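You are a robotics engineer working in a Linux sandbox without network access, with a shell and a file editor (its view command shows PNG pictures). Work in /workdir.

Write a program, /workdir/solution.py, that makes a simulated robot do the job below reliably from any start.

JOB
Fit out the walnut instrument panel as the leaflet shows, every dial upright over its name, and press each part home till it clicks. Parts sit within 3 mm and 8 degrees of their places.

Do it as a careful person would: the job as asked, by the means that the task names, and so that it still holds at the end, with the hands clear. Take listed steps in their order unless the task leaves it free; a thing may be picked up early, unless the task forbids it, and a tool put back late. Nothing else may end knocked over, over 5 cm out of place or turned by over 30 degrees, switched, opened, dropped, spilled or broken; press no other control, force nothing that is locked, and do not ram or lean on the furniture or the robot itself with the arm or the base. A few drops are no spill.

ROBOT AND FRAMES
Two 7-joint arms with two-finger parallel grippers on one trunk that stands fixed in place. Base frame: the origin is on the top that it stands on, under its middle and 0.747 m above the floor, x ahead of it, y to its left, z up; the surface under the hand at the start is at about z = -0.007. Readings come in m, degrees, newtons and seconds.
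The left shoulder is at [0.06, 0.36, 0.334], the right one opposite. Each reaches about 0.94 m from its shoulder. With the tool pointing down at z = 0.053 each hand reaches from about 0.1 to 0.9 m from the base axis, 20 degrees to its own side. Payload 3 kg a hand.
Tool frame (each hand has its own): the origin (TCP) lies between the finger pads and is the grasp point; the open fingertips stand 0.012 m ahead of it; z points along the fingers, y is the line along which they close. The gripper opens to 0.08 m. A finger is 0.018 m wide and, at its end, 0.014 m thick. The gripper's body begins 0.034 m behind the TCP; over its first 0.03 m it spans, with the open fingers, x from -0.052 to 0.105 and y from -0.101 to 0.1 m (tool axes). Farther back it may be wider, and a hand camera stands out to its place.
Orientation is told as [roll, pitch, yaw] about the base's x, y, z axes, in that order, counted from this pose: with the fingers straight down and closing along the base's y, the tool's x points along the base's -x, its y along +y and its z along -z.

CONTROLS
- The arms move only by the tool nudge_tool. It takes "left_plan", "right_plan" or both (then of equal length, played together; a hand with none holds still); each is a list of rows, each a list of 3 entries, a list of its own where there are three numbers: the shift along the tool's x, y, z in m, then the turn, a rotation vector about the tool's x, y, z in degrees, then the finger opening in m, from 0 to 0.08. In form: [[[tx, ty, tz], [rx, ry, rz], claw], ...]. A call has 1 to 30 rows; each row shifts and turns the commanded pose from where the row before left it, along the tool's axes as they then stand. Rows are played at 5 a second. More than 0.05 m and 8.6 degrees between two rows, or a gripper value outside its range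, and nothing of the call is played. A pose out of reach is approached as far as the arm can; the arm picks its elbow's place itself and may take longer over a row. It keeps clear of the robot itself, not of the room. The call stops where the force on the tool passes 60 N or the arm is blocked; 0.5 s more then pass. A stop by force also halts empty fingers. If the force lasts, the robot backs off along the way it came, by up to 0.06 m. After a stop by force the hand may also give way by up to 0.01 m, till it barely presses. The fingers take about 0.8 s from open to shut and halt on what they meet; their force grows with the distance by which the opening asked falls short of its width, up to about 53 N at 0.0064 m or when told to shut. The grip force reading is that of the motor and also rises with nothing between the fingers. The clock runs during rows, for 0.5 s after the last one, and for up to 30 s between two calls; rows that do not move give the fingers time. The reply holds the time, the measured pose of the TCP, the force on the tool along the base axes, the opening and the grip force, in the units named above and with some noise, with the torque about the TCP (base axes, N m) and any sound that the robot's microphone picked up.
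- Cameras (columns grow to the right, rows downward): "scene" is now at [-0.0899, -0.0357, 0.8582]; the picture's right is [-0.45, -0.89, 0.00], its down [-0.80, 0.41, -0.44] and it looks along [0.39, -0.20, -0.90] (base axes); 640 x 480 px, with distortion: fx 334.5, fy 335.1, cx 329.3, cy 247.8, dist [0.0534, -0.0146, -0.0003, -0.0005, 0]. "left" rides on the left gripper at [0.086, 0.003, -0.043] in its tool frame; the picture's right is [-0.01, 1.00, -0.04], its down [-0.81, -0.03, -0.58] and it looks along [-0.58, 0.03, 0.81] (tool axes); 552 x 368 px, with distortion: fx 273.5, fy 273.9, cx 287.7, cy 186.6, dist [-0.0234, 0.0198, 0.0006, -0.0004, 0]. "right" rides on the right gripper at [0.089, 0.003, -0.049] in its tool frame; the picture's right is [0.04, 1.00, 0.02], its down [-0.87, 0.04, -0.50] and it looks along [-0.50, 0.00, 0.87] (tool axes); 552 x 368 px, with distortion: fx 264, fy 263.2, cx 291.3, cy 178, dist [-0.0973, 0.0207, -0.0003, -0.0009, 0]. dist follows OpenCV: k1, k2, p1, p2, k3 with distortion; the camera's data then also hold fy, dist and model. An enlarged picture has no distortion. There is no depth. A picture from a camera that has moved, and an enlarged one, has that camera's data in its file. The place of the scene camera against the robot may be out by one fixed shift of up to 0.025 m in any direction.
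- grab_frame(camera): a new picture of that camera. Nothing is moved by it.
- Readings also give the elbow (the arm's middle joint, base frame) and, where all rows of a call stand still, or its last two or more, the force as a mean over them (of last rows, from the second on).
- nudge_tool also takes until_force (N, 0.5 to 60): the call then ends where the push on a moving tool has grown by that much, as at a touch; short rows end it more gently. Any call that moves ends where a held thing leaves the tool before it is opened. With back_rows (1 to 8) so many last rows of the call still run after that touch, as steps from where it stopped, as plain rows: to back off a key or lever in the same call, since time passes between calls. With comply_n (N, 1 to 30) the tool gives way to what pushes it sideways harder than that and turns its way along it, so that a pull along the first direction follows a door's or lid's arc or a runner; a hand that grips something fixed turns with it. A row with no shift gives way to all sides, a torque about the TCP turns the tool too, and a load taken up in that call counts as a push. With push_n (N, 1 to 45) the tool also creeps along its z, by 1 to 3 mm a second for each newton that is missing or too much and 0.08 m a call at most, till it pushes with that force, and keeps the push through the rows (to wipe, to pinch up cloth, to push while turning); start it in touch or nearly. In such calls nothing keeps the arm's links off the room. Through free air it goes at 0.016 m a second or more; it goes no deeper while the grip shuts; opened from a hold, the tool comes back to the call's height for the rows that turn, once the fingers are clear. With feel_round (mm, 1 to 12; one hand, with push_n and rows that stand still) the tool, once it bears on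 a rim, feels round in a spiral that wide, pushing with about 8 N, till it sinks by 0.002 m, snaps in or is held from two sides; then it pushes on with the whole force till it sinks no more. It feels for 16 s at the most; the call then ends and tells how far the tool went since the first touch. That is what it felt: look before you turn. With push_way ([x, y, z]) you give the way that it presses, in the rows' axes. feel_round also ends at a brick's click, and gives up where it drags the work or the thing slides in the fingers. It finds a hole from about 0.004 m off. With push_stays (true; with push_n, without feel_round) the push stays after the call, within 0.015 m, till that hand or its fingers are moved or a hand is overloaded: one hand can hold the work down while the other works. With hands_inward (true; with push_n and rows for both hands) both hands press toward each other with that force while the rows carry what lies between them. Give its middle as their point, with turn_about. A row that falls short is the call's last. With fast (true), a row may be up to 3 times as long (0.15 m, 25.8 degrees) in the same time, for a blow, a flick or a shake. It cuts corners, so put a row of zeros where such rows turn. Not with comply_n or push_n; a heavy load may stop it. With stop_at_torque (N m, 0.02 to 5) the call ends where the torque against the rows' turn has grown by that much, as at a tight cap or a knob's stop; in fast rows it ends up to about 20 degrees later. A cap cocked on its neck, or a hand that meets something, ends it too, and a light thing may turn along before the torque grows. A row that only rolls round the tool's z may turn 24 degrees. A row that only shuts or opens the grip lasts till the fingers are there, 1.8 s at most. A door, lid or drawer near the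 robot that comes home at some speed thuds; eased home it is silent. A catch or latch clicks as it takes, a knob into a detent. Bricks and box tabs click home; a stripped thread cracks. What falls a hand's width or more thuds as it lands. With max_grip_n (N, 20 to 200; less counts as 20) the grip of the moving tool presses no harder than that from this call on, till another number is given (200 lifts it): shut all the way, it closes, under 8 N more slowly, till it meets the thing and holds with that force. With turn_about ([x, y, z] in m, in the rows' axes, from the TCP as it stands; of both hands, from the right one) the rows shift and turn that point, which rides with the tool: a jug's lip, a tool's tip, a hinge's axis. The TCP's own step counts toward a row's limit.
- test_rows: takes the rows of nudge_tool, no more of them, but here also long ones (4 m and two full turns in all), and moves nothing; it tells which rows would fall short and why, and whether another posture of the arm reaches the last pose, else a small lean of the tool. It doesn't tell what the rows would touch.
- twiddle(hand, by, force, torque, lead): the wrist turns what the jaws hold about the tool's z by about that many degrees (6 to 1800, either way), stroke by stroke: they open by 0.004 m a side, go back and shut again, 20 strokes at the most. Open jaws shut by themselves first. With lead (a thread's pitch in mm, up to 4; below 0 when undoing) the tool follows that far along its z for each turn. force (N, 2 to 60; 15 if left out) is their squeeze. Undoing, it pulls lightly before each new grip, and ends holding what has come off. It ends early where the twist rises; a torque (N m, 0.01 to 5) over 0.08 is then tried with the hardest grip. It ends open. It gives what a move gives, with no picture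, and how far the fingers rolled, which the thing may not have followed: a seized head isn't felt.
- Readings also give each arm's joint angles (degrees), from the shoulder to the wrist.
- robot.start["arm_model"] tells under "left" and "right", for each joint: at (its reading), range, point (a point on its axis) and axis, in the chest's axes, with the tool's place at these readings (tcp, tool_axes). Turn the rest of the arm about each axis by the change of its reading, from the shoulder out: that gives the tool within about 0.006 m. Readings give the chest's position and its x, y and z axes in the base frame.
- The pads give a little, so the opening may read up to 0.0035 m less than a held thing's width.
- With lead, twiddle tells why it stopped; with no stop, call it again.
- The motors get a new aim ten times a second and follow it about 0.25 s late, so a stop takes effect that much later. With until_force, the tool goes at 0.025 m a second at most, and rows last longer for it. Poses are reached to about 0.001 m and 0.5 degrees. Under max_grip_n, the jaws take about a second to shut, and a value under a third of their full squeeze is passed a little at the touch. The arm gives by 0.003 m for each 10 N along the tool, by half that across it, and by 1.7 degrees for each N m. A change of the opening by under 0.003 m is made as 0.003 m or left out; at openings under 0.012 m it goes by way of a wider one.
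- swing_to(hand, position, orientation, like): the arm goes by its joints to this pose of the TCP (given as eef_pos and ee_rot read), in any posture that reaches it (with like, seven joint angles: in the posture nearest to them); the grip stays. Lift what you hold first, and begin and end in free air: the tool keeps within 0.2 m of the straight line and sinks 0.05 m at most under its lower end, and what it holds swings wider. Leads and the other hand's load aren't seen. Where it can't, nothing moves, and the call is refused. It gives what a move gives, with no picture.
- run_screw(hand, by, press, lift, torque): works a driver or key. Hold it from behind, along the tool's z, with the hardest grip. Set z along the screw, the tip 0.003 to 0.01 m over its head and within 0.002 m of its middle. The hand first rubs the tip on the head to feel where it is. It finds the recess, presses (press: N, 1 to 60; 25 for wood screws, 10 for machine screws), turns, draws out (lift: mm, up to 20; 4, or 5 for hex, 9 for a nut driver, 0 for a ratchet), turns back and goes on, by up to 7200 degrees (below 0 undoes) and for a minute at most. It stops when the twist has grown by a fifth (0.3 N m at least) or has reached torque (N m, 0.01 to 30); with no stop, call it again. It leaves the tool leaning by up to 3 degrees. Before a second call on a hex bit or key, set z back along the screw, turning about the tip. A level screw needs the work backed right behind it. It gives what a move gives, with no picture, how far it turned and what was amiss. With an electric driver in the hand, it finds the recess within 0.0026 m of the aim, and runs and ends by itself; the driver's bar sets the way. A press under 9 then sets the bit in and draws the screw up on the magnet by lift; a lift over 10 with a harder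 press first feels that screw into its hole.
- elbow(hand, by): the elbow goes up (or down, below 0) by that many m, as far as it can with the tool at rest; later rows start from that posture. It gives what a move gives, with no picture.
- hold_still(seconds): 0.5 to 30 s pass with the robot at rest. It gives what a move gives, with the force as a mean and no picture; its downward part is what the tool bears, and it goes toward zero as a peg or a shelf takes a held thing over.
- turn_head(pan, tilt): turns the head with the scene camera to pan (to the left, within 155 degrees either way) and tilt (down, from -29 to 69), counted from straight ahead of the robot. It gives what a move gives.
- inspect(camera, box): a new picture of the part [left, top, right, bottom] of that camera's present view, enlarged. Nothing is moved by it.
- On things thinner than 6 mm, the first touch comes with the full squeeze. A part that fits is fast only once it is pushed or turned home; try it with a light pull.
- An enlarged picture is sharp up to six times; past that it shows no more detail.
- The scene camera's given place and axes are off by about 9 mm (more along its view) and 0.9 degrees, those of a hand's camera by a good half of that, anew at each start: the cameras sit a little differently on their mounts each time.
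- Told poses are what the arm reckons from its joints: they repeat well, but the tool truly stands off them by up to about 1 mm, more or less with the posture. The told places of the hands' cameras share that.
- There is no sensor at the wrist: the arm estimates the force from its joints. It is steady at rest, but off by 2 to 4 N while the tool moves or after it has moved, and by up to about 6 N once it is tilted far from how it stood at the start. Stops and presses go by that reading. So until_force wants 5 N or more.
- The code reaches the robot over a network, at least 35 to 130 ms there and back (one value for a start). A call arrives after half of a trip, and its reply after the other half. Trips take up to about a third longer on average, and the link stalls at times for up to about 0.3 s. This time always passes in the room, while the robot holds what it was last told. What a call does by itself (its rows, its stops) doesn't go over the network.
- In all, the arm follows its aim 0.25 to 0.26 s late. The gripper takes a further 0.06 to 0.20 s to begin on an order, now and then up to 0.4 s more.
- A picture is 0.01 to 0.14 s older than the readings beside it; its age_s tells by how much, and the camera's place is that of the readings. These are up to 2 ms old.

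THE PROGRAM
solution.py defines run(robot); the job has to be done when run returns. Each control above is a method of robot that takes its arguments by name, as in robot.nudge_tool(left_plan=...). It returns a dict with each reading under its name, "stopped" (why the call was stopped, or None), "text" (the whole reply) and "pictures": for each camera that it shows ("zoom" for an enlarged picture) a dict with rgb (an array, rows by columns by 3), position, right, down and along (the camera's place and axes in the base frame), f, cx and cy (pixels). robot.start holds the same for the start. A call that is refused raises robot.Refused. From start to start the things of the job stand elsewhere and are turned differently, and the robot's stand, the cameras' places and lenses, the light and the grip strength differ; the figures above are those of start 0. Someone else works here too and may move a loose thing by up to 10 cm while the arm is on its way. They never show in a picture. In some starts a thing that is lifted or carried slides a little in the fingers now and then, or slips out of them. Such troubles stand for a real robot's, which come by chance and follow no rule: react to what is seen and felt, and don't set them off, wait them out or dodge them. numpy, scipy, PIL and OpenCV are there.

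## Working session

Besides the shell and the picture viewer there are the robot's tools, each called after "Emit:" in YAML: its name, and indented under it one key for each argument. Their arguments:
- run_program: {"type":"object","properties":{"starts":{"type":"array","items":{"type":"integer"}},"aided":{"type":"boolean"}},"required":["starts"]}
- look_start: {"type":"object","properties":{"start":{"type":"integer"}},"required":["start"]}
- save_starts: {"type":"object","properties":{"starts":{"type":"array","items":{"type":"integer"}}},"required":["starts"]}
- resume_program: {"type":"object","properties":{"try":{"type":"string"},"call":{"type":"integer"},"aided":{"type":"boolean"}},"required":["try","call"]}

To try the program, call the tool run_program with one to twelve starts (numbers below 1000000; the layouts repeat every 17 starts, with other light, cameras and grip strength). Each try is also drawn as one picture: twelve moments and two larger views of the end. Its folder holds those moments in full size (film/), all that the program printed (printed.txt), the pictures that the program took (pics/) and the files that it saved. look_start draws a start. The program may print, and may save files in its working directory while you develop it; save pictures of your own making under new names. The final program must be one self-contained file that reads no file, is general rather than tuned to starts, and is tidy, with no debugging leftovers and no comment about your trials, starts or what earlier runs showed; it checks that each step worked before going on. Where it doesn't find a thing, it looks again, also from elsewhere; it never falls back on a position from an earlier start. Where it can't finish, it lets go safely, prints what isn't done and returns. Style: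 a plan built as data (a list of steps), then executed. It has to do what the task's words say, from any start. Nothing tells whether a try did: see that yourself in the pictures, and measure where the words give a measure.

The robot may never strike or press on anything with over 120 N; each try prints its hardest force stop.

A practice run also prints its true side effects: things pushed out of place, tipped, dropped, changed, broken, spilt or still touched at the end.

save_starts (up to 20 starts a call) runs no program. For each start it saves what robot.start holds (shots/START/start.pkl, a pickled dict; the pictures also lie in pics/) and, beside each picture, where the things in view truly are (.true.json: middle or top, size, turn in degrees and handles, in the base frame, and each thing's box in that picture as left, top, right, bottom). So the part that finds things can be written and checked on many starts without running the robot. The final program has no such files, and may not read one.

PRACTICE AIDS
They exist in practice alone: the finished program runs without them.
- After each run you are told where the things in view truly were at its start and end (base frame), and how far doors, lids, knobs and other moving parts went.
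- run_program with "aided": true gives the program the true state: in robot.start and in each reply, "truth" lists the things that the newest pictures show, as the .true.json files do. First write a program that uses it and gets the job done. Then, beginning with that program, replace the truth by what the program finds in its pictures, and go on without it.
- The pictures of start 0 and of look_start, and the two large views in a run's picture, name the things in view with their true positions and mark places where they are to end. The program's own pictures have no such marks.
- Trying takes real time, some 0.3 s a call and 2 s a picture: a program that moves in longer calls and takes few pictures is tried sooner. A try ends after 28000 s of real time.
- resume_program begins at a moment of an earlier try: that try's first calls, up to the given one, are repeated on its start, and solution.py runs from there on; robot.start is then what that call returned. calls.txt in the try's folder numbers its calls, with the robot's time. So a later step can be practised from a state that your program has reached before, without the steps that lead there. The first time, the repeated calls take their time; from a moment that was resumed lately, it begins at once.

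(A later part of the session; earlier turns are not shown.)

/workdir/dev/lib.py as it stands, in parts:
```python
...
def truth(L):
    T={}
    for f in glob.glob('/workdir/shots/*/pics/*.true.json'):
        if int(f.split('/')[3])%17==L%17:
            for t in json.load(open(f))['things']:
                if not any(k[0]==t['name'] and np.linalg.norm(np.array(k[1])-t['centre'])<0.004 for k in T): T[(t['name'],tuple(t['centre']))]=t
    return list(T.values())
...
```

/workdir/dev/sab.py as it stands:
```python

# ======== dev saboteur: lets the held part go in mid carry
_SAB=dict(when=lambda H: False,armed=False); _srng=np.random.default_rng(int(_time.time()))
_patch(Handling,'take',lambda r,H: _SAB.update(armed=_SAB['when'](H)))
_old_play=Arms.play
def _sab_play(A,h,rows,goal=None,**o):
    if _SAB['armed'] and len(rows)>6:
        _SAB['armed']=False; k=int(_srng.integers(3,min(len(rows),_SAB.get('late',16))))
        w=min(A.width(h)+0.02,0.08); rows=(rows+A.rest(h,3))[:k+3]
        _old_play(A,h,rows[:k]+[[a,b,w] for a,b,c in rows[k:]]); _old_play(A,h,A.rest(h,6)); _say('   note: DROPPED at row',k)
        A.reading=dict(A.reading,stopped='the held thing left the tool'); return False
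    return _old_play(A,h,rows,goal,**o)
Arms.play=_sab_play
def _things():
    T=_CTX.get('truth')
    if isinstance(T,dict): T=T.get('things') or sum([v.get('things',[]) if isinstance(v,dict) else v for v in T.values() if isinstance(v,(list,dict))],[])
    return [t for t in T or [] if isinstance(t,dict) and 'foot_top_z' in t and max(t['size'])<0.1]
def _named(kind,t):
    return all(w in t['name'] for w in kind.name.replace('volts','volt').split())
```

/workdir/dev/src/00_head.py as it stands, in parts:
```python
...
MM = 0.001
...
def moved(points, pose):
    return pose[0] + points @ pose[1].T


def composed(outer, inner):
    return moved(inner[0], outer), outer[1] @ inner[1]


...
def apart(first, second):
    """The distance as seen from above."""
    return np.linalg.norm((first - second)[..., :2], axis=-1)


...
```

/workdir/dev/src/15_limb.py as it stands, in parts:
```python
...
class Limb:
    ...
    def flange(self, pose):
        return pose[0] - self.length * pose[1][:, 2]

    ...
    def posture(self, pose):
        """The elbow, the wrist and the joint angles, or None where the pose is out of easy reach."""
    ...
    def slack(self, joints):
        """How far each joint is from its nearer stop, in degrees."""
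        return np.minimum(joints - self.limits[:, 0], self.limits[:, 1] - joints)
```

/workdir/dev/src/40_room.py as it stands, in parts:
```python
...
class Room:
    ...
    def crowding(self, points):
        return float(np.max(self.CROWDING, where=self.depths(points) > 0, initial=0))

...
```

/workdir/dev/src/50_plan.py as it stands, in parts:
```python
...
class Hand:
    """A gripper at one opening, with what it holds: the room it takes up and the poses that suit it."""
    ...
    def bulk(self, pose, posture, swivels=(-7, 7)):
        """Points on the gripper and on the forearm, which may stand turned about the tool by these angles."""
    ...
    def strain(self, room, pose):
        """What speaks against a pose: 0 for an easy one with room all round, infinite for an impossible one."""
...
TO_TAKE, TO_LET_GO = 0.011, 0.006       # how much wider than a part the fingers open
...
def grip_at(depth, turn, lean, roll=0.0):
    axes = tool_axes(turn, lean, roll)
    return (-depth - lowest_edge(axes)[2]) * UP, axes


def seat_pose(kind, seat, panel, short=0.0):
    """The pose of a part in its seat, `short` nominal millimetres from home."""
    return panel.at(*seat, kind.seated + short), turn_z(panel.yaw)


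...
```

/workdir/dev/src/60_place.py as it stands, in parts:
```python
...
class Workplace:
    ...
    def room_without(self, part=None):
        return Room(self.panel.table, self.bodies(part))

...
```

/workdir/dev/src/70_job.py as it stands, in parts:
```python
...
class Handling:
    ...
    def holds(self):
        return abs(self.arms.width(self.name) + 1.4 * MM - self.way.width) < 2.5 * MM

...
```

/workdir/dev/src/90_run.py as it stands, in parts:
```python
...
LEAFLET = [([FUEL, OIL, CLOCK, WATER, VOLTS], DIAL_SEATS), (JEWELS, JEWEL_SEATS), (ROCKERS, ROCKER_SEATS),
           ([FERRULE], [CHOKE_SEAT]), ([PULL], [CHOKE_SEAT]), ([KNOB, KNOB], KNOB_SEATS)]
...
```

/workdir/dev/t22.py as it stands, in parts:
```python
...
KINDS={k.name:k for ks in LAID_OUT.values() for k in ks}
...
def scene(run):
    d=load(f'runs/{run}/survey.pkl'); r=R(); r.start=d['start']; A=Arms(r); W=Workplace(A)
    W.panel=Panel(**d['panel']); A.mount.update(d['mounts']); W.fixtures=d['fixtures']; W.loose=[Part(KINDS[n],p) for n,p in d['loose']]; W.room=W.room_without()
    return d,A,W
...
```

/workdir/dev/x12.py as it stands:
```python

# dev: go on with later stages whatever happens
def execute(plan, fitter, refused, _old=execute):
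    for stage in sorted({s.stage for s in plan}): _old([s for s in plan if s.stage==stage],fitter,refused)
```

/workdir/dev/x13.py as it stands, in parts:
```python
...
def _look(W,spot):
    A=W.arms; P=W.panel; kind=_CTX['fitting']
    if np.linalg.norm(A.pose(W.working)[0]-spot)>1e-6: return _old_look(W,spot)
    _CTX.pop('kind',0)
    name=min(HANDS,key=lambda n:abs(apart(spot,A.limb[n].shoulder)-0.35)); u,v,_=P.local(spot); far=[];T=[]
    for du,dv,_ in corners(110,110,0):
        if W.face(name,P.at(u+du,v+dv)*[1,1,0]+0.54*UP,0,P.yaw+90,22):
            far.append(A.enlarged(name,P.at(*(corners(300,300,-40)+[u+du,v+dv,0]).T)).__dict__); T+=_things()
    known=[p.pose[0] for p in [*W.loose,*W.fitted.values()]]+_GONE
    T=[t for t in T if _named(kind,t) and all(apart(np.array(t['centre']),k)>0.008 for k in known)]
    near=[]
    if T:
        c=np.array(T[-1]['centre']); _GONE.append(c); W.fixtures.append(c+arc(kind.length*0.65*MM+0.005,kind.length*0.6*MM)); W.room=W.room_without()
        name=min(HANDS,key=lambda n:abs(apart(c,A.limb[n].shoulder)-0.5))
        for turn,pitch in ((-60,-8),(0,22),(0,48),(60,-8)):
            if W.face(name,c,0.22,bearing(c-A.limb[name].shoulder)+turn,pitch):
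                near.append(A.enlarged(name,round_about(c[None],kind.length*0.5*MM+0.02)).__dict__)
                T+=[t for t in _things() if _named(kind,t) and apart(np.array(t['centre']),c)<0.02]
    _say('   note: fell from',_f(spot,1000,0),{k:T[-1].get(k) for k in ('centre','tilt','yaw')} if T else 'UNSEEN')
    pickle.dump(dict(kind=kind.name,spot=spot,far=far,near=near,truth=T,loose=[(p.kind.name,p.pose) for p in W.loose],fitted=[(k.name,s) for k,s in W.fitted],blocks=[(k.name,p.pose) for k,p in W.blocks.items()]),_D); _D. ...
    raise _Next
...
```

```bash
cd /workdir && sed -i "s/_CTX\['fitting'\]/_SAB['fitting']/g" dev/x13.py && dev/build.sh dev/log.py dev/x12.py dev/sab.py dev/x13.py && grep -n fitting dev/x13.py && cat dev/lib.py && cat dev/brief.py && cat dev/sum.py && cat dev/t24.py && cat dev/t22.py && cat dev/resume.py; df -h /workdir | tail -1; du -sh runs
```

```text
8:    A=W.arms; P=W.panel; kind=_SAB['fitting']
31:    _SAB['fitting']=kind
import glob,pickle,json,os,time,sys
for _f in sorted(glob.glob('/workdir/dev/src/*.py')): exec(compile(open(_f).read(),_f,'exec'))
np.set_printoptions(precision=4,suppress=True,linewidth=170)
def load(f): return pickle.load(open(f,'rb'))
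def put(name,im): cv2.imwrite(f'/workdir/v/{name}.png',np.clip(im,0,255).astype(np.uint8)[...,::-1] if im.ndim==3 else np.clip(im,0,255).astype(np.uint8))
def tile(ims,cols):
    H=max(i.shape[0] for i in ims); W=max(i.shape[1] for i in ims)
    M=np.zeros((H*-(-len(ims)//cols),W*cols,3),np.uint8)
    for k,i in enumerate(ims): M[k//cols*H:k//cols*H+i.shape[0],k%cols*W:k%cols*W+i.shape[1]]=np.clip(i if i.ndim==3 else i[...,None],0,255)
    return M
def mk(d):
    v=View.__new__(View); v.__dict__.update(d); return v
def last(): return sorted(glob.glob('/workdir/runs/*'))[-1]
def truth(L):
    T={}
    for f in glob.glob('/workdir/shots/*/pics/*.true.json'):
        if int(f.split('/')[3])%17==L%17:
            for t in json.load(open(f))['things']:
                if not any(k[0]==t['name'] and np.linalg.norm(np.array(k[1])-t['centre'])<0.004 for k in T): T[(t['name'],tuple(t['centre']))]=t
    return list(T.values())
def survey(L):
    d=load(glob.glob(f'/workdir/runs/01[123]_start{L}/survey.pkl')[0])
    for k in ('top','cal'): d[k]=[mk(v) for v in d[k]]
    for k in ('wide','near'): d[k]={h:[mk(v) for v in vs] for h,vs in d[k].items()}
    c=f'/workdir/v/cal{L}.pkl'
    if not os.path.exists(c):
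        panel=Panel(**d['panel']); mounts={h:np.zeros(6) for h in HANDS}; log=[]
        high=d['cal'][0:3]+d['cal'][9:12]
        for doubt in (0.02,0.006,0.002):
            panel,n=adjust(panel,mounts,high+(sum(d['near'].values(),[]) if doubt<0.01 else []),doubt); log.append(list(n.values()))
        m0={h:m.copy() for h,m in mounts.items()}; p0=panel
        for doubt in (0.004,0.0015):
            panel,n=adjust(panel,mounts,d['cal']+sum(d['near'].values(),[]),doubt); log.append(list(n.values()))
        print(L,log,'d',((panel.origin-p0.origin)*1000).round(1),[((mounts[h]-m0[h])[:3]*1000).round(1).tolist() for h in HANDS])
        pickle.dump((panel.__dict__,mounts),open(c,'wb'))
    p,d['mounts']=load(c); d['panel']=Panel(**p)
    for v in d['top']+d['cal']+sum(d['wide'].values(),[])+sum(d['near'].values(),[]): v.correct(d['mounts'][v.hand])
    return d
def ortho(views,grid):
    acc=0;w=0
    for v in views:
        k=v.shows(grid)*np.exp(-np.sum((grid-v.position)[...,:2]**2,-1)/0.005)+1e-30*0
        acc=acc+v.colours(grid)*k[...,None]; w=w+k
    return acc/np.maximum(w,1e-200)[...,None]
def sub(f,a,b,n=1):
    f='/workdir/dev/src/'+f; s=open(f).read(); assert a in s,(f,a); open(f,'w').write(s.replace(a,b,n))
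def draw(v,pieces,pose,s,size=360,pad=25,k=2,gain=1.3,other=None):
    im=cv2.resize(np.clip(v.rgb*gain,0,255).astype(np.uint8),None,fx=k,fy=k,interpolation=cv2.INTER_CUBIC)
    for ps,col in ([(other,(0,255,255))] if other else [])+[(pose,(255,0,255))]:
        q=(v.project(visible_outline(pieces,ps,s,v)[:,:3])+.5)*k-.5
        for p in q: cv2.circle(im,tuple(np.round(p*16).astype(int)),20,col,-1,cv2.LINE_AA,4)
    a=np.maximum(q.min(0)-pad,0).astype(int); b=(q.max(0)+pad).astype(int)
    im=im[a[1]:b[1],a[0]:b[0]][::-1,::-1]
    f=size/max(im.shape[:2]); return cv2.resize(im,None,fx=f,fy=f,interpolation=cv2.INTER_AREA)
def stream(f):
    o=[];f=open(f,'rb')
    while True:
        try:o.append(pickle.load(f))
        except Exception:return o
import sys,re,glob,subprocess
# only the unusual lines of dev/sum.py
out=subprocess.run(['python3','dev/sum.py']+sys.argv[1:],capture_output=True,text=True); print(out.stderr[-500:],end='')
for blk in re.split(r'\n(?=\S)',out.stdout):
    low=[float(x) for x in re.findall(r' [ts](\.\d\d)',blk) if float(x)<.45]
    if blk.startswith('#') or '\n' in blk.strip() or low or 'dial' in blk or ('SNAP' not in blk and 'RELAY' not in blk and not blk.startswith(('pull','cal'))):
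        print('\n'.join(re.sub(r"\{'push_n.*",'feel_round',l)[:170] for l in blk.strip().split('\n')))
import sys,re,glob
# one line per transfer: take offset/share, hold offset/tilt/share, touches in insertion, press
for a in sys.argv[1:] or [sorted(glob.glob('runs/*'))[-1][5:8]]:
  for d in sorted(glob.glob('runs/%03d_start'%int(a.split(':')[0])+(a.split(':')[1] if ':' in a else '*'))):
    print('#',d); stage=''; out=''
    for l in open(d+'/log.txt'):
        l=l.rstrip(); n=lambda k: re.findall(r'\[([^\]]*)\]',l)[k].split()
        if l.startswith('=='):
            print(out); m=re.match(r'== (.*) \((-?\d+),.*\) (\w)\w+ (\w+) cost (\S+) grip \[(\S+) (\S+) (\S+)\]',l)
            out='%s %s %s%s c%s g%s/%s'%(m[1].replace(' gauge','').replace('choke ',''),m[2],m[3].upper(),'' if m[4]=='direct' else ' '+m[4],m[5],m[6],m[7])+('' if float(m[8])==0 else '/'+m[8])
        elif re.match(r'  \w',l): stage=l.strip()
        elif l.startswith('   measure'):
            s=re.search(r'share (\S+)',l)[1]; v=list(map(float,n(0))); r=list(map(float,n(1)))
            big=max(map(abs,v))>1.2 or max(map(abs,r))>2
            out+=' %s%s'%(l.split()[1][:1],s[1:])+(' %s%s'%(v,r) if big else '').replace(', ',' ').replace('-0.0','0').replace('0.0','0')
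        elif 'dial turn' in l:
            t,g=l.split()[2],l.split()[4]
            if abs(float(t))>2 or float(g)<.4: out+=' dial %s/%s'%(t,g)
        elif l.startswith('!!') or 'test_rows' in l or 'note' in l: out+='\n   '+l.strip().replace('; the commanded pose is now the measured one','').replace('TROUBLE ','')[:200]
        elif 'looked' in l: out+=' looked, missing'+l.split('missing')[1]
        elif l.startswith('adjust'): out='cal '+' '.join(l.split()[2:11])
        elif re.match(r'   \d',l):
            if 'snap' in l: out+=' SNAP@%s(%s)'%(stage[:1],' '.join(n(-1)))
            elif 'TOUCH' in l and stage!='press': out+=' !%s%s'%(stage[:1],n(2)[2])
            elif 'TOUCH' in l: pass
            elif ('stopped' in l or 'reach' in l or 'heard' in l): out+='\n   *'+stage+' '+l.strip()[:150]
    print(out)
# offline planner check on the surveys of real runs
import sys; _a=sys.argv[1:]; sys.argv=['']
exec(open('/workdir/dev/t22.py').read())
def tag(g):
    y,p,r=tool_angles(g.grip[1]); sk=wrap(g.spin,g.part.kind.symmetry or 15)
    return '%s%d%s%s:%.1f'%(g.hand[0].upper(),round(p),'r%d'%round(r) if abs(r)>1 else '','s%d'%sk if sk else '',g.cost)
def old(L):
    d=survey(L);P=d['panel']; r=R(); r.start=d['start']; A=Arms(r); W=Workplace(A); W.panel=P
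    KN=dict(KINDS,**{k.name:k for k in BLOCK_HOLES})
    for n,p in load(f'v/parts{L}.pkl'):
        if 'block' in n: W.blocks[KN[n]]=Part(KN[n],p)
        else: W.loose.append(Part(KN[n],p))
    W.furnish(load(f'v/pts{L}.pkl'),d['wide']['left']+d['wide']['right']); return d,A,W
Handling.in_reach=lambda s:True
for run in _a:
    d,A,W=scene(run) if '_' in run else old(int(run)); F=Fitter(A.robot); F.arms,F.place=A,W; out=[]; t0=time.time()
    for st in make_plan()[1:]:
        kind,seat=st.arguments
        if not any(p.kind is kind for p in W.loose): out.append('MISSING '+kind.name); continue
        try:
            H,direct=F.choose(kind,seat,True); part=H.part
            if H.way.cost>5 or not direct: out.append('%s %s%s'%(kind.name.split()[-1],'' if direct else 'relay ',tag(H.way)))
        except Trouble:
            part=[p for p in W.loose if p.kind is kind][0]; out.append('NONE!! %s %s'%(kind.name,part.pose[0].round(3)))
        W.loose.remove(part); W.fitted[kind,seat]=Part(kind,seat_pose(kind,seat,W.panel))
    print(run,'%.0fs'%(time.time()-t0),'; '.join(out),flush=True)
# usage: t22.py run hand x y z yaw pitch ... : orthophoto + height map + hand footprint
exec(open('/workdir/dev/lib.py').read())
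KINDS={k.name:k for ks in LAID_OUT.values() for k in ks}
class R: pass
def scene(run):
    d=load(f'runs/{run}/survey.pkl'); r=R(); r.start=d['start']; A=Arms(r); W=Workplace(A)
    W.panel=Panel(**d['panel']); A.mount.update(d['mounts']); W.fixtures=d['fixtures']; W.loose=[Part(KINDS[n],p) for n,p in d['loose']]; W.room=W.room_without()
    return d,A,W
def picture(run,hand,pose,half=0.25):
    d,A,W=scene(run); P=W.panel; c=pose[0]
    g=level_grid((c[0]-half,c[0]+half),(c[1]-half,c[1]+half),P.table,MM)
    im=ortho([mk(v) for v in d['views']],g)*1.3
    h=(W.room.layers[0][W.room.cells(g.reshape(-1,3))].reshape(g.shape[:2])-P.table)
    hm=cv2.applyColorMap(np.clip(h*1200,0,255).astype(np.uint8),cv2.COLORMAP_TURBO)[...,::-1].astype(float)
    H=Hand(A,hand,0.04); post=H.limb.posture(pose)
    for p in H.bulk(pose,post)[::3]:
        i,j=((p-g[0,0])[:2]/MM).astype(int)
        if 0<=i<len(g) and 0<=j<g.shape[1]: im[i,j]=hm[i,j]=(255,255,255)
    for p in d['points']:
        i,j=((p-g[0,0])[:2]/MM).astype(int)
        if 0<=i<len(g) and 0<=j<g.shape[1]: hm[i,j]=cv2.applyColorMap(np.uint8([[np.clip((p[2]-P.table)*1200,0,255)]]),cv2.COLORMAP_TURBO)[0,0,::-1]*0.7
    return [im[::-1,::-1],hm[::-1,::-1]]
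if __name__=='__main__' and len(sys.argv)>3:
    a=sys.argv[1:]; ims=[]
    for k in range(0,len(a),7):
        v=list(map(float,a[k+2:k+7])); ims+=picture(a[k],a[k+1],(np.array(v[:3])*MM,tool_axes(*v[3:])))
    put('a',tile(ims,2))

# ======== dev resume helper
KINDS={k.name:k for ks in LAID_OUT.values() for k in ks}
def restored(robot,folder,fitted=True):
    d=pickle.load(open(f'/workdir/runs/{folder}/survey.pkl','rb'))
    robot=_Spy(robot); robot.start=dict(robot._r.start,arm_model=d['start']['arm_model'],pictures={h:robot.grab_frame(camera=h)['pictures'][h] for h in HANDS})
    F=Fitter(robot); W=F.place
    W.panel=Panel(**d['panel']); F.arms.mount.update(d['mounts']); W.fixtures=d['fixtures']
    W.loose=[Part(KINDS[n],p) for n,p in d['loose']]
    if fitted:
        W.loose=[]
        for kinds,seats in LEAFLET:
            for k,s in zip(kinds,seats): W.fitted[k,s]=Part(k,seat_pose(k,s,W.panel))
    W.room=W.room_without()
    return F,W,F.arms
/dev/vda        252G  4.2G   78G   6% /
2.6G	runs
```

Emit:
run_program:
  starts: [27]
  aided: true

```text
start 27: the program ran to its end; ended at 1546 s after 777 calls; force stops 0; side effects: dp rocker was dropped, not set down; picture: runs/038_start27/film.png
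truly, at the start (base frame, m): cream choke pull middle [0.572, 0.07, 0.022], turned 1.0 degrees; fuel gauge middle [0.35, 0.193, 0.011], turned -88.0 degrees; oil gauge middle [0.192, 0.155, 0.014], turned -123.0 degrees; dash clock middle [0.214, 0.078, 0.018], turned -101.0 degrees; water gauge middle [0.312, 0.079, 0.012], turned -105.0 degrees; volt gauge middle [0.465, 0.101, 0.016], turned -50.0 degrees; green warning jewel middle [0.214, -0.532, 0.015], turned -105.0 degrees; red warning jewel middle [0.189, -0.481, 0.015], turned 81.0 degrees; blue warning jewel middle [0.203, -0.573, 0.015], turned -105.0 degrees; yellow warning jewel middle [0.178, -0.522, 0.015], turned -105.0 degrees; orange warning jewel middle [0.167, -0.563, 0.015], turned -156.0 degrees; green warning jewel middle [0.226, -0.491, 0.015], turned 53.0 degrees; black dash rocker middle [0.374, -0.462, 0.007], turned -110.0 degrees; red dash rocker middle [0.352, -0.561, 0.007], turned -48.0 degrees; black dash rocker middle [0.384, -0.614, 0.007], turned -85.0 degrees; black dash rocker middle [0.435, -0.508, 0.007], turned -98.0 degrees
truly, at the end (base frame, m): cream choke pull middle [0.516, 0.019, -0.001], turned -35.0 degrees; fuel gauge middle [0.333, -0.058, 0.048], turned -84.0 degrees; oil gauge middle [0.341, -0.13, 0.045], turned -84.0 degrees; dash clock middle [0.223, 0.071, 0.017], turned -157.0 degrees; water gauge middle [0.357, -0.272, 0.047], turned -83.0 degrees; volt gauge middle [0.365, -0.344, 0.043], turned -84.0 degrees; green warning jewel middle [0.279, -0.028, 0.055], turned -106.0 degrees; red warning jewel middle [0.189, -0.481, 0.015], turned 81.0 degrees; blue warning jewel middle [0.33, -0.179, 0.066], turned -32.0 degrees; yellow warning jewel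 middle [0.309, -0.24, 0.064], turned -78.0 degrees; orange warning jewel middle [0.31, -0.314, 0.055], turned -126.0 degrees; green warning jewel middle [0.232, -0.484, 0.034], turned 55.0 degrees; black dash rocker middle [0.368, -0.472, 0.007], turned -37.0 degrees; red dash rocker middle [0.349, -0.552, 0.007], turned -50.0 degrees; black dash rocker middle [0.431, -0.29, 0.007], turned -86.0 degrees; chrome choke ferrule middle [0.273, -0.202, 0.071], turned -71.0 degrees
Put off: fit the red jewel in seat 2 of its row: no hand can bring the red jewel to its seat.
Put off: fit the red jewel in seat 2 of its row: no hand can bring the red jewel to its seat.
Put off: fit the red jewel in seat 2 of its row: no hand can bring the red jewel to its seat.
Put off: fit the black rocker in seat 4 of its row: no hand can bring the black rocker to its seat.
Put off: fit the black rocker in seat 4 of its row: the black rocker could not be brought into its seat.
Put off: fit the black rocker in seat 4 of its row: the black rocker could not be brought into its seat.
Put off: fit the knob in seat 2 of its row: no hand can bring the knob to its seat.
Not done: fit the red jewel in seat 2 of its row.
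Not done: fit the black rocker in seat 4 of its row.
```

```bash
cd /workdir && ls runs | tail -5 && python3 dev/brief.py 38 | cut -c1-220
```

```text
037_start27
037_start28
037_start29
037_start30
038_start27
# runs/038_start27
clock 0 R c0.8 g180/8 t.85 t.85 t.87 t.85
   *insert 256.9 r n11 [271.3 -36.7 134.5] [89 8 0]  F[2 0 1] w74.8/0   {'heard': 'thud'}
   note: DROPPED at row 8
   !! the right hand was the held thing left the tool
   note: fell from [271 -36 160] {'centre': [0.223, 0.071, 0.017], 'tilt': 83, 'yaw': -157.0}
green jewel -190 R c4.7 g0/35 t.85 t.85 t.84 t.82 c.73 c.77 SNAP@p(1 0 -1)
   !! no hand can bring the red jewel to its seat
blue jewel -38 R c2.7 g0/23 t.92 t.92 t.89 t.92
   note: DROPPED at row 21
   !! the right hand was the held thing left the tool
   note: fell from [296 -172 130] {'centre': [0.33, -0.179, 0.066], 'tilt': 79, 'yaw': -32.0}
yellow jewel 38 R c4.8 g0/45 t.92 t.92 t.86 t.70
   note: DROPPED at row 19
   !! the right hand was the held thing left the tool
   note: fell from [303 -242 128] {'centre': [0.309, -0.24, 0.064], 'tilt': 84, 'yaw': -78.0}
green jewel 190 R c4.4 g0/45 t.89 t.89 t.82 t.87
   note: DROPPED at row 4
   !! the right hand was the held thing left the tool
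   note: fell from [255 -441 128] {'centre': [0.232, -0.484, 0.034], 'tilt': 0, 'yaw': 55.0}
   !! no hand can bring the red jewel to its seat
   !! no hand can bring the red jewel to its seat
black rocker -114 R c0.9 g0/8 t.74 t.74 t.55 t.62
   note: DROPPED at row 16
   !! the right hand was the held thing left the tool
   note: fell from [387 -266 143] {'centre': [0.373, -0.144, 0.007], 'tilt': 81, 'yaw': 176.0}
red rocker -57 R c2.0 g90/23 t.87 t.87 t.88 t.85
   note: DROPPED at row 3
   !! the right hand was the held thing left the tool
   note: fell from [338 -508 98] {'centre': [0.349, -0.552, 0.007], 'tilt': 0, 'yaw': -50.0}
black rocker 57 R RELAY c1.4 g0/0 t.74 t.74 t.56 t.56
   *set_down 748.4 r n17 [431.9 -235.9 141.8] [96 0 0]  F[1 0 -1] w51.2/0   {'heard': 'thud'}
   note: DROPPED at row 14
   !! the right hand was the held thing left the tool
   note: fell from [432 -236 167] {'centre': [0.431, -0.29, 0.007], 'tilt': 0, 'yaw': -86.0}
   !! no hand can bring the black rocker to its seat
black rocker 114 R RELAY c5.0 g0/-8 t.72 t.72 t.55 t.65
   !! the fingers did not close on the black rocker looked, missing ['clock', 'blue jewel', 'black rocker']
black rocker 114 R RELAY c5.2 g0/23 t.71 t.71 t.64 t.65
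   !! the fingers did not close on the black rocker looked, missing ['clock', 'blue jewel', 'black rocker']
black rocker 114 R RELAY c5.2 g0/23 t.78 t.78 t.62 t.72
   !! the fingers did not close on the black rocker looked, missing ['clock', 'blue jewel', 'black rocker']
black rocker 114 R RELAY c5.2 g0/23 t.78 t.78 t.71 t.76
   !! the fingers did not close on the black rocker looked, missing ['clock', 'blue jewel', 'black rocker']
black rocker 114 R RELAY c5.2 g0/23 t.78 t.78 t.69 t.73
   !! the fingers did not close on the black rocker looked, missing ['clock', 'blue jewel', 'black rocker']
black rocker 114 R RELAY c5.2 g0/23 t.78 t.78 t.65 t.73
   !! the fingers did not close on the black rocker looked, missing ['clock', 'blue jewel', 'black rocker']
black rocker 114 R RELAY c5.2 g0/23 t.74 t.74 t.63 t.67
   !! the fingers did not close on the black rocker looked, missing ['clock', 'blue jewel', 'black rocker']
   !! the black rocker could not be brought into its seat
black rocker 114 R RELAY c5.2 g0/23 t.78 t.78 t.64 t.73
   !! the fingers did not close on the black rocker looked, missing ['clock', 'blue jewel', 'black rocker']
black rocker 114 R RELAY c5.2 g0/23 t.78 t.78 t.68 t.74
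   !! the fingers did not close on the black rocker looked, missing ['clock', 'blue jewel', 'black rocker']
black rocker 114 R RELAY c4.9 g0/16 t.77 t.77 t.67 t.75
   !! the fingers did not close on the black rocker looked, missing ['clock', 'blue jewel', 'black rocker']
black rocker 114 R RELAY c4.9 g0/23 t.80 t.80 t.69 t.74
   !! the fingers did not close on the black rocker looked, missing ['clock', 'blue jewel', 'black rocker']
black rocker 114 R RELAY c4.9 g0/23 t.77 t.77 t.67 t.69
   !! the fingers did not close on the black rocker looked, missing ['clock', 'blue jewel', 'black rocker']
black rocker 114 R RELAY c4.8 g0/23 t.61 t.61 t.63 t.61
   !! the fingers did not close on the black rocker looked, missing ['clock', 'blue jewel', 'black rocker']
black rocker 114 R RELAY c4.8 g0/23 t.64 t.64 t.60 t.64
   !! the fingers did not close on the black rocker looked, missing ['clock', 'blue jewel', 'black rocker']
   !! the black rocker could not be brought into its seat
ferrule 0 L c0.6 g0/0 t.86 t.86 t.90 t.84
   *insert 1360.1 l n25 [256.2 -211.3 255.6] [-24 -0 -0]  F[-1 3 1] w39.5/0   {'heard': 'thud'}
   note: DROPPED at row 22
   !! the left hand was the held thing left the tool
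   note: fell from [256 -211 269] UNSEEN
pull 0 L c0.3 g0/0 t.77 t.77 t.52 t.87
   *insert 1402.9 l n12 [461.3 -29.2 162.6] [-48 -0 0]  F[0 3 1] w39.5/0   {'heard': 'thud'}
   note: DROPPED at row 9
   !! the left hand was the held thing left the tool
   note: fell from [461 -30 182] {'centre': [0.516, 0.019, -0.001], 'tilt': 77, 'yaw': -35.0}
knob -174 R c0.4 g0/0 t.62 t.62 t.73 t.62
   *insert 1481.5 r n25 [366.9 -172.9 118.0] [24 0 0]  F[2 -0 -1] w43.1/0   {'heard': 'thud'}
   note: DROPPED at row 22
   !! the right hand was the held thing left the tool
   note: fell from [367 -173 139] UNSEEN
   !! no hand can bring the knob to its seat
knob 174 R RELAY c4.6 g0/0 t.63 t.63 t.65 t.63
   *set_down 1524.0 r n17 [540.6 -383.7 235.2] [95 0 -0]  F[3 -1 -0] w43.4/0   {'heard': 'thud'}
   note: DROPPED at row 14
   !! the right hand was the held thing left the tool
   note: fell from [541 -384 257] UNSEEN
```

```bash
cd /workdir && grep -n "RELAY" runs/038_start27/log.txt | head -5; awk '/== black rocker \(114/{c++} c==1' runs/038_start27/log.txt | cut -c1-200 | head -30; python3 dev/t24.py 037_start27 037_start28 037_start29 037_start30
```

```text
448:== black rocker (57, -53) right RELAY cost 1.4 grip [0 0 0] spin 0 from [435 -508 22] width 32.1
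476:== black rocker (114, -53) right RELAY cost 5.0 grip [0 -8 0] spin 24 from [373 -462 22] width 32.1
495:== black rocker (114, -53) right RELAY cost 5.2 grip [0 23 0] spin 204 from [373 -462 22] width 32.1
514:== black rocker (114, -53) right RELAY cost 5.2 grip [0 23 0] spin 204 from [374 -462 22] width 32.1
533:== black rocker (114, -53) right RELAY cost 5.2 grip [0 23 0] spin 204 from [374 -462 22] width 32.1
== black rocker (114, -53) right RELAY cost 5.0 grip [0 -8 0] spin 24 from [373 -462 22] width 32.1
  take
   798.6 r n9 [373.3 -462.5 163.2] [95 -8 0] e[0.1 -0.0 0.3] F[1 2 -2] w48.7/0   
   measure take [0.3 0.8 -0.0] [-0.0 -0.0 -1.1] share 0.72 TRUE black dash rocker d[0 -0 1] yaw -110.0/70 tilt 0
   measure take [0.3 0.8 -0.0] [-0.0 -0.0 -1.1] share 0.72 TRUE black dash rocker d[0 -0 1] yaw -110.0/70 tilt 0
   801.0 r n8 [372.9 -462.4 55.6] [95 -8 0] e[-0.3 0.1 0.0] F[1 0 -2] w48.7/0   
   measure take [-0.3 0.3 0.0] [0.0 -0.0 -0.1] share 0.55 TRUE black dash rocker d[1 -1 1] yaw -110.0/69 tilt 0
   measure take [-0.1 -0.2 0.5] [-0.0 -0.0 0.1] share 0.65 TRUE black dash rocker d[1 -0 0] yaw -110.0/70 tilt 0
   803.9 r n11 [372.6 -462.0 27.5] [94 -8 0] e[-0.8 -0.2 -0.1] F[2 1 -1] w48.7/0 {'until_force': 8.0}  
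   805.4 r n1 [372.6 -462.0 27.5] [94 -8 0] e[-0.4 -0.1 -0.0] F[2 1 -1] w36.4/35   
!! TROUBLE the fingers did not close on the black rocker
  back_off
   806.4 r n1 [372.6 -462.0 27.5] [94 -8 0] e[-0.2 -0.0 -0.0] F[2 1 -1] w49.3/0   
   807.7 r n4 [372.9 -461.4 67.9] [94 -8 0] e[0.2 0.6 0.4] F[1 1 -2] w49.3/0   
   812.2 r n17 [493.4 -505.5 461.9] [6 22 -0] e[0.1 1.6 -0.4] F[2 -0 -0] w80.1/0   
   814.5 r n8 [482.3 -403.1 462.4] [6 22 -0] e[0.4 0.8 0.1] F[2 0 0] w80.1/0   
   816.8 r n8 [378.9 -414.9 462.3] [7 22 -0] e[0.2 0.5 -0.0] F[2 1 -0] w80.1/0   
   819.1 r n8 [389.8 -518.7 462.3] [6 22 0] e[-0.3 -0.1 -0.0] F[1 3 -3] w80.1/0   
   looked round [373 -462 23] [('green jewel', '[229 -483 31]'), ('red rocker', '[349 -551 22]'), ('black rocker', '[373 -462 22]')] missing ['clock', 'blue jewel', 'black rocker']
037_start27 21s jewel R45:6.9; rocker relay R-15s24:4.5; knob relay R0:4.6
037_start28 16s rocker relay R-8s12:5.0; NONE!! choke pull [ 0.611 -0.031  0.05 ]
037_start29 33s gauge R35:5.3; rocker relay R-22:4.0
037_start30 47s rocker relay R0:0.4; rocker relay R-15:3.4; rocker relay R45r9s24:11.1; knob relay R0:4.0
```

View /workdir/runs/038_start27/film.png

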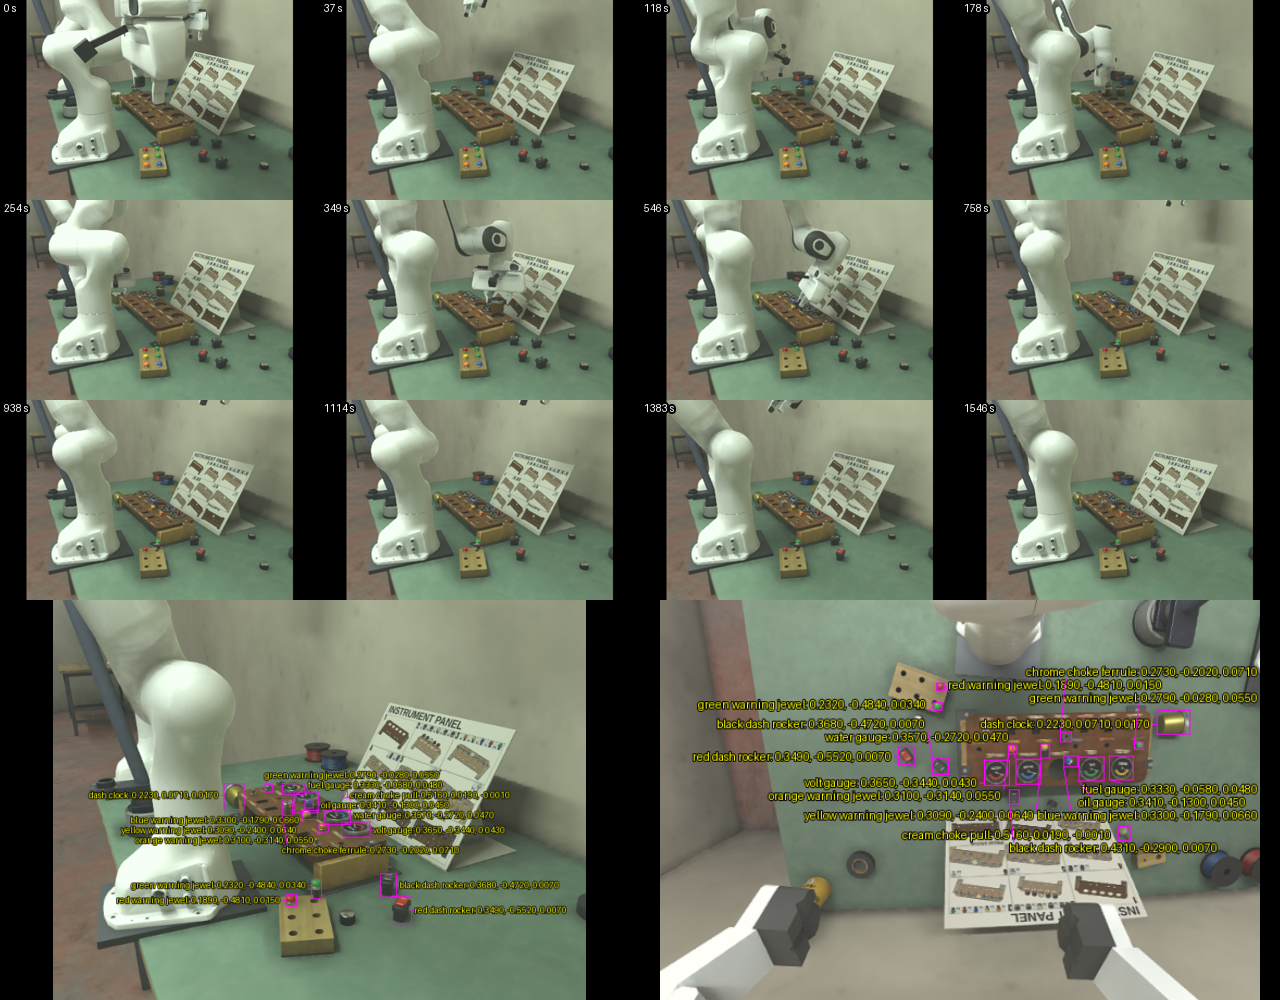

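```bash
cd /workdir
python3 dev/t22.py 037_start28 left 611 -31 50 0 0 038_start27 right 189 -481 40 -45 -45 && python3 - <<'E'
import json,glob
exec(open('dev/lib.py').read())
for t in truth(11):
    if any(w in t['name'] for w in ('choke','block','knob')): print(t['name'],t['centre'],t['size'],t.get('yaw'),t.get('tilt'))
E
```

```text
cream choke pull [0.611, -0.031, 0.028] [0.021, 0.021, 0.046] 34.0 2
chrome choke ferrule [0.58, 0.026, 0.031] [0.021, 0.021, 0.026] 51.0 0
fluted dash knob [0.527, -0.517, 0.005] [0.025, 0.025, 0.017] -101.0 0
```

View /workdir/v/a.png

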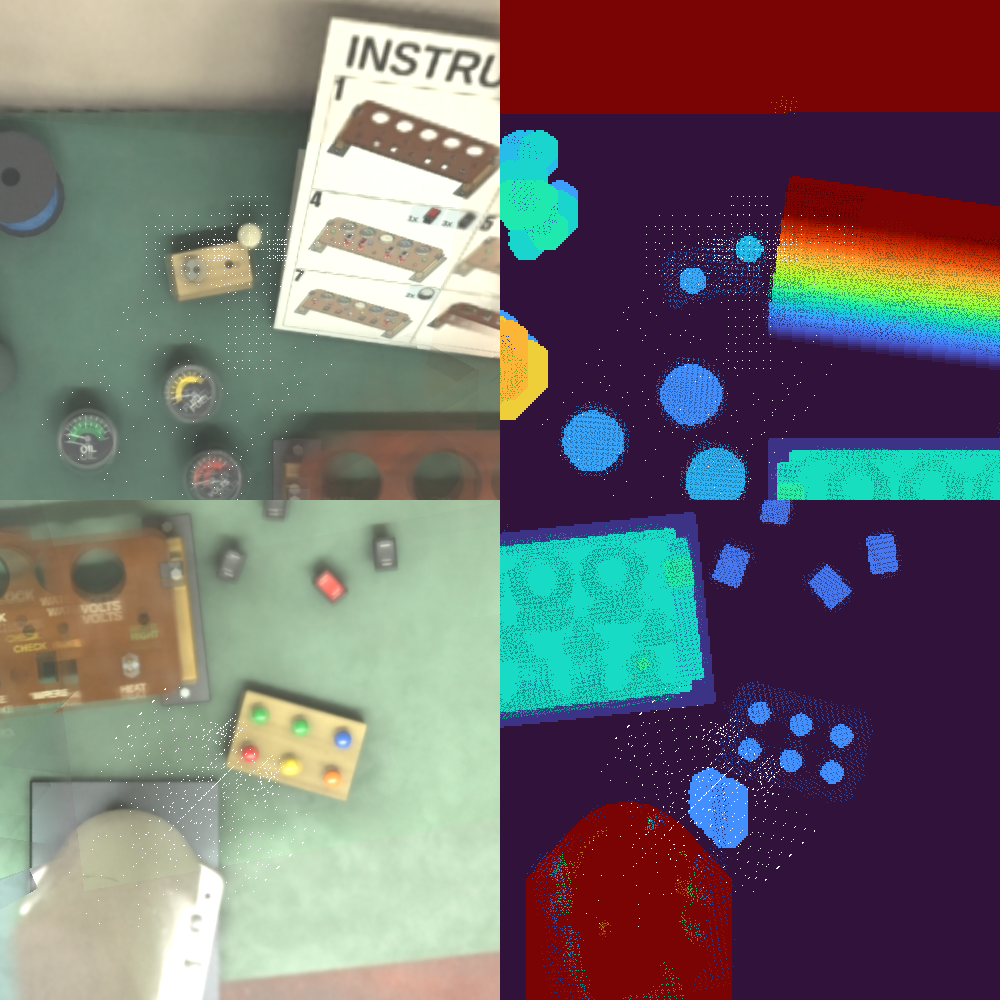

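```bash
cd /workdir && cat > dev/t26.py <<'E'
# why is a pick impossible: t26.py run kindname hand
import sys; _a=sys.argv[1:]; sys.argv=['']
exec(open('/workdir/dev/t22.py').read())
d,A,W=scene(_a[0]); kind=KINDS[_a[1]]; name=_a[2]; P=W.panel
part=[p for p in W.loose if p.kind is kind][int(_a[3]) if len(_a)>3 else 0]; room=W.room_without(part)
seat=[s for ks,ss in LEAFLET for k,s in zip(ks,ss) if k is kind][0]
def why(H,pose):
    r=apart(H.limb.flange(pose),H.limb.shoulder)
    if r<=.285: return '  <'
    if r>=.78: return '  >'
    po=H.limb.posture(pose)
    if po is None: return '  p'
    s=H.limb.slack(po[2])
    if s[6]<12: return '  7'.replace('7','j')
    if s[3:].min()<5: return ' J%d'%(4+s[3:].argmin())
    if np.isinf(room.crowding(moved(H.points,pose))): return '  h'
    if np.isinf(room.crowding(H.bulk(pose,po))): return '  f'
    return '%3d'%round(H.strain(room,pose))
H=Hand(A,name,2*kind.radius*P.scale*MM+TO_TAKE)
for title,pose in (('pick',part.pose),('seat',seat_pose(kind,seat,P))):
    print(title,pose[0].round(3)); print('    '+''.join('%3d'%(y//10) for y in range(-180,180,15)))
    for lean in (-22,-15,-8,0,8,16,23,30,40,45,52,60):
        print('%3d '%lean+''.join(why(H,composed((pose[0],np.eye(3)),grip_at(kind.holds[0]*P.scale*MM,y,lean))) for y in range(-180,180,15)))
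E
python3 dev/t26.py 037_start28 "choke pull" left; python3 dev/t26.py 038_start27 "red jewel" right
```

```text
pick [ 0.611 -0.031  0.05 ]
    -18-17-15-14-12-11 -9 -8 -6 -5 -3 -2  0  1  3  4  6  7  9 10 12 13 15 16
-22   h  h  h  h  h  h  h  h  h  h  h  h  h  h  h  j  j  j  j  j  j  h  h  h
-15   h  h  h  h  h  h  h  h  h  h  h  h  h  h  h  h  j  j  j  j  j  h  h  h
 -8   h  h  h  h  h  h  h  h  h  h  h  h  h  h  h  h  h  j  j  j  j  h  h  h
  0   h  h  h  h  h  h  h  h  h  h  h  h  h  h  h  h  h  j  j  j  j  h  h  h
  8   h  h  h  h  h  h  h  h  h  h  h  h  h  h  h  h  h  h  j  j  j  h  h  h
 16   h  h  h  h  h  h  h  h  h  h  h  h  h  h  h  h  h  h  h  j  j  j  h  h
 23   h  h  h  h  h  h  h  h  h  h  h  h  h  h  h  h  h  h  h  h  j  j  h  h
 30   h  h  h  h  h  h  h  h  h  h  h  h  h  h  h  h  h  h  h  h  h  h  h  h
 40   h  h  h  h  h  h  h  >  >  >  >  >  >  h  h  h  h  h  h  h  h  h  h  j
 45   h  h  h  h  h  h  h  >  >  >  >  >  >  p  h  h  h  h  h  h  h J6 J6  j
 52   p  h  h  h  h  h  >  >  >  >  >  >  >  >  h  h  h  h  h  p J6 J6 J6 J6
 60   p  h  h  h  h  h  >  >  >  >  >  >  >  >  p  h  h  h  3  p J6 J6 J6 J6
seat [ 0.275 -0.287  0.088]
    -18-17-15-14-12-11 -9 -8 -6 -5 -3 -2  0  1  3  4  6  7  9 10 12 13 15 16
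-22   0  0  0  0  0  0  0  0  0  0  0  1  8  j  j  j  j  j  f  4  2  2  1  1
-15   0  0  0  0  0  0  0  0  0  0  0  0  5  7  j  j  j  j  5  3  1  1  1  0
 -8   0  0  0  0  0  0  0  0  0  0  0  0  2  4  j  j  j  j  3  2  0  0  0  0
  0   0  0  0  0  0  0  0  0  0  0  0  0  0  1  3  j  j  j  j  2  0  0  0  0
  8   0  0  0  0  0  0  1  0  0  0  0  0  0  0  1  3  j  j  j  2  0  0  0  0
 16   0  0  1  3  f  f  4  2  1  1  1  0  0  0  0  1  j  j  j  2  0  0  0  0
 23   1  h  3  f  f  f  f  3  2  2  1  1  0  0  0  0  2  j  j  2  0  0  0  0
 30   h  h  h  h  f  f  >  >  >  3  2  1  1  0  0  0  0  1  3  j  0  0  0  0
 40   h  h  h  h  f  >  >  >  >  >  >  2  1  0  0  0  0  0  1  2  j  0  1  h
 45   h  h  h  h  >  >  >  >  >  >  >  2  1  0  0  0  0  0  3  3  5  j  2  h
 52   h  h  h  h  >  >  >  >  >  >  >  >  2  0  0  0  0  p J6 J6 J6 J6  4  h
 60   h  h  h  p  >  >  >  >  >  >  >  >  2  0  0  0  p  p J6 J6 J6 J6  p  h
pick [ 0.189 -0.481  0.031]
    -18-17-15-14-12-11 -9 -8 -6 -5 -3 -2  0  1  3  4  6  7  9 10 12 13 15 16
-22   <  <  <  <  <  <  <  <  <  <  <  <  <  <  <  <  <  <  <  <  <  <  <  <
-15   <  <  <  <  <  <  <  <  <  <  <  <  <  <  <  <  <  <  <  <  <  <  <  <
 -8   <  <  <  <  <  <  <  <  <  <  <  <  <  <  <  <  <  <  <  <  <  <  <  <
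  0   <  <  <  <  <  <  <  <  <  <  <  <  <  <  <  <  <  <  <  <  <  <  <  <
  8   <  <  <  <  <  <  <  <  <  <  <  <  <  <  <  <  <  <  <  <  <  <  <  <
 16   <  <  <  <  <  <  <  <  <  <  <  <  <  <  <  <  <  <  <  <  <  <  <  <
 23   <  <  <  <  <  <  <  <  <  <  <  <  <  <  <  <  <  <  <  <  <  <  <  <
 30   <  <  <  <  <  <  <  <  <  <  <  <  <  <  <  <  <  <  <  <  <  <  <  <
 40   <  <  <  <  <  <  <  6  3  h  h  h  7  <  <  <  <  <  <  <  <  <  <  <
 45   <  <  <  <  <  <  h  h  5  h  h  h  h  <  <  <  <  <  <  <  <  <  <  <
 52   <  <  <  <  <  h  h  h  h  h  h  h  h  7  <  <  <  <  <  <  <  <  <  <
 60   <  <  <  <  <  h  h  h  h  h  h  h  h  h  h  <  <  <  <  <  <  <  <  <
seat [ 0.287 -0.1    0.071]
    -18-17-15-14-12-11 -9 -8 -6 -5 -3 -2  0  1  3  4  6  7  9 10 12 13 15 16
-22   0  0  0  1  h  h  j  j  j  j  j  j  3  <  <  <  <  <  6  3  1  0  0  0
-15   0  0  0  1  2  2  j  j  j  j  j  j  j  3 J4 J4 J4  4  3  2  1  0  0  0
 -8   0  0  0  1  2  j  j  j  j  j  j  3  2  2  2  2  2  2  1  1  0  0  0  0
  0   0  0  0  1  2  j  j  j  j  2  0  0  0  0  0  0  0  0  0  0  0  0  0  0
  8   1  2  2  2  j  j  3  1  0  0  0  0  0  0  0  0  0  0  0  0  0  0  0  1
 16   2  j J4 J4 J4  5  3  2  1  0  0  0  0  0  0  0  0  0  0  0  0  0  0  1
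 23   6  <  <  <  <  <  8  3  1  0  0  0  0  0  0  0  0  0  0  0  0  0  0  2
 30  J6  <  <  <  <  <  <  3  1  0  0  0  0  0  0  0  0  0  0  0  0  0  0  2
 40   <  <  <  <  <  <  <  p  1  0  0  0  0  0  0  0  0  0  0  0  0  0  0  2
 45   <  <  <  <  <  <  <  p  1  0  0  0  0  0  0  0  0  0  0  0  h  h  h  3
 52   <  <  <  <  <  <  <  p  1  0  0  0  0  0  0  0  0  0  0  0  h  h  h  3
 60   <  <  <  <  <  <  <  p  h  h  h  h  h  h  h  h  h  h  h  h  h  h  h  h
```

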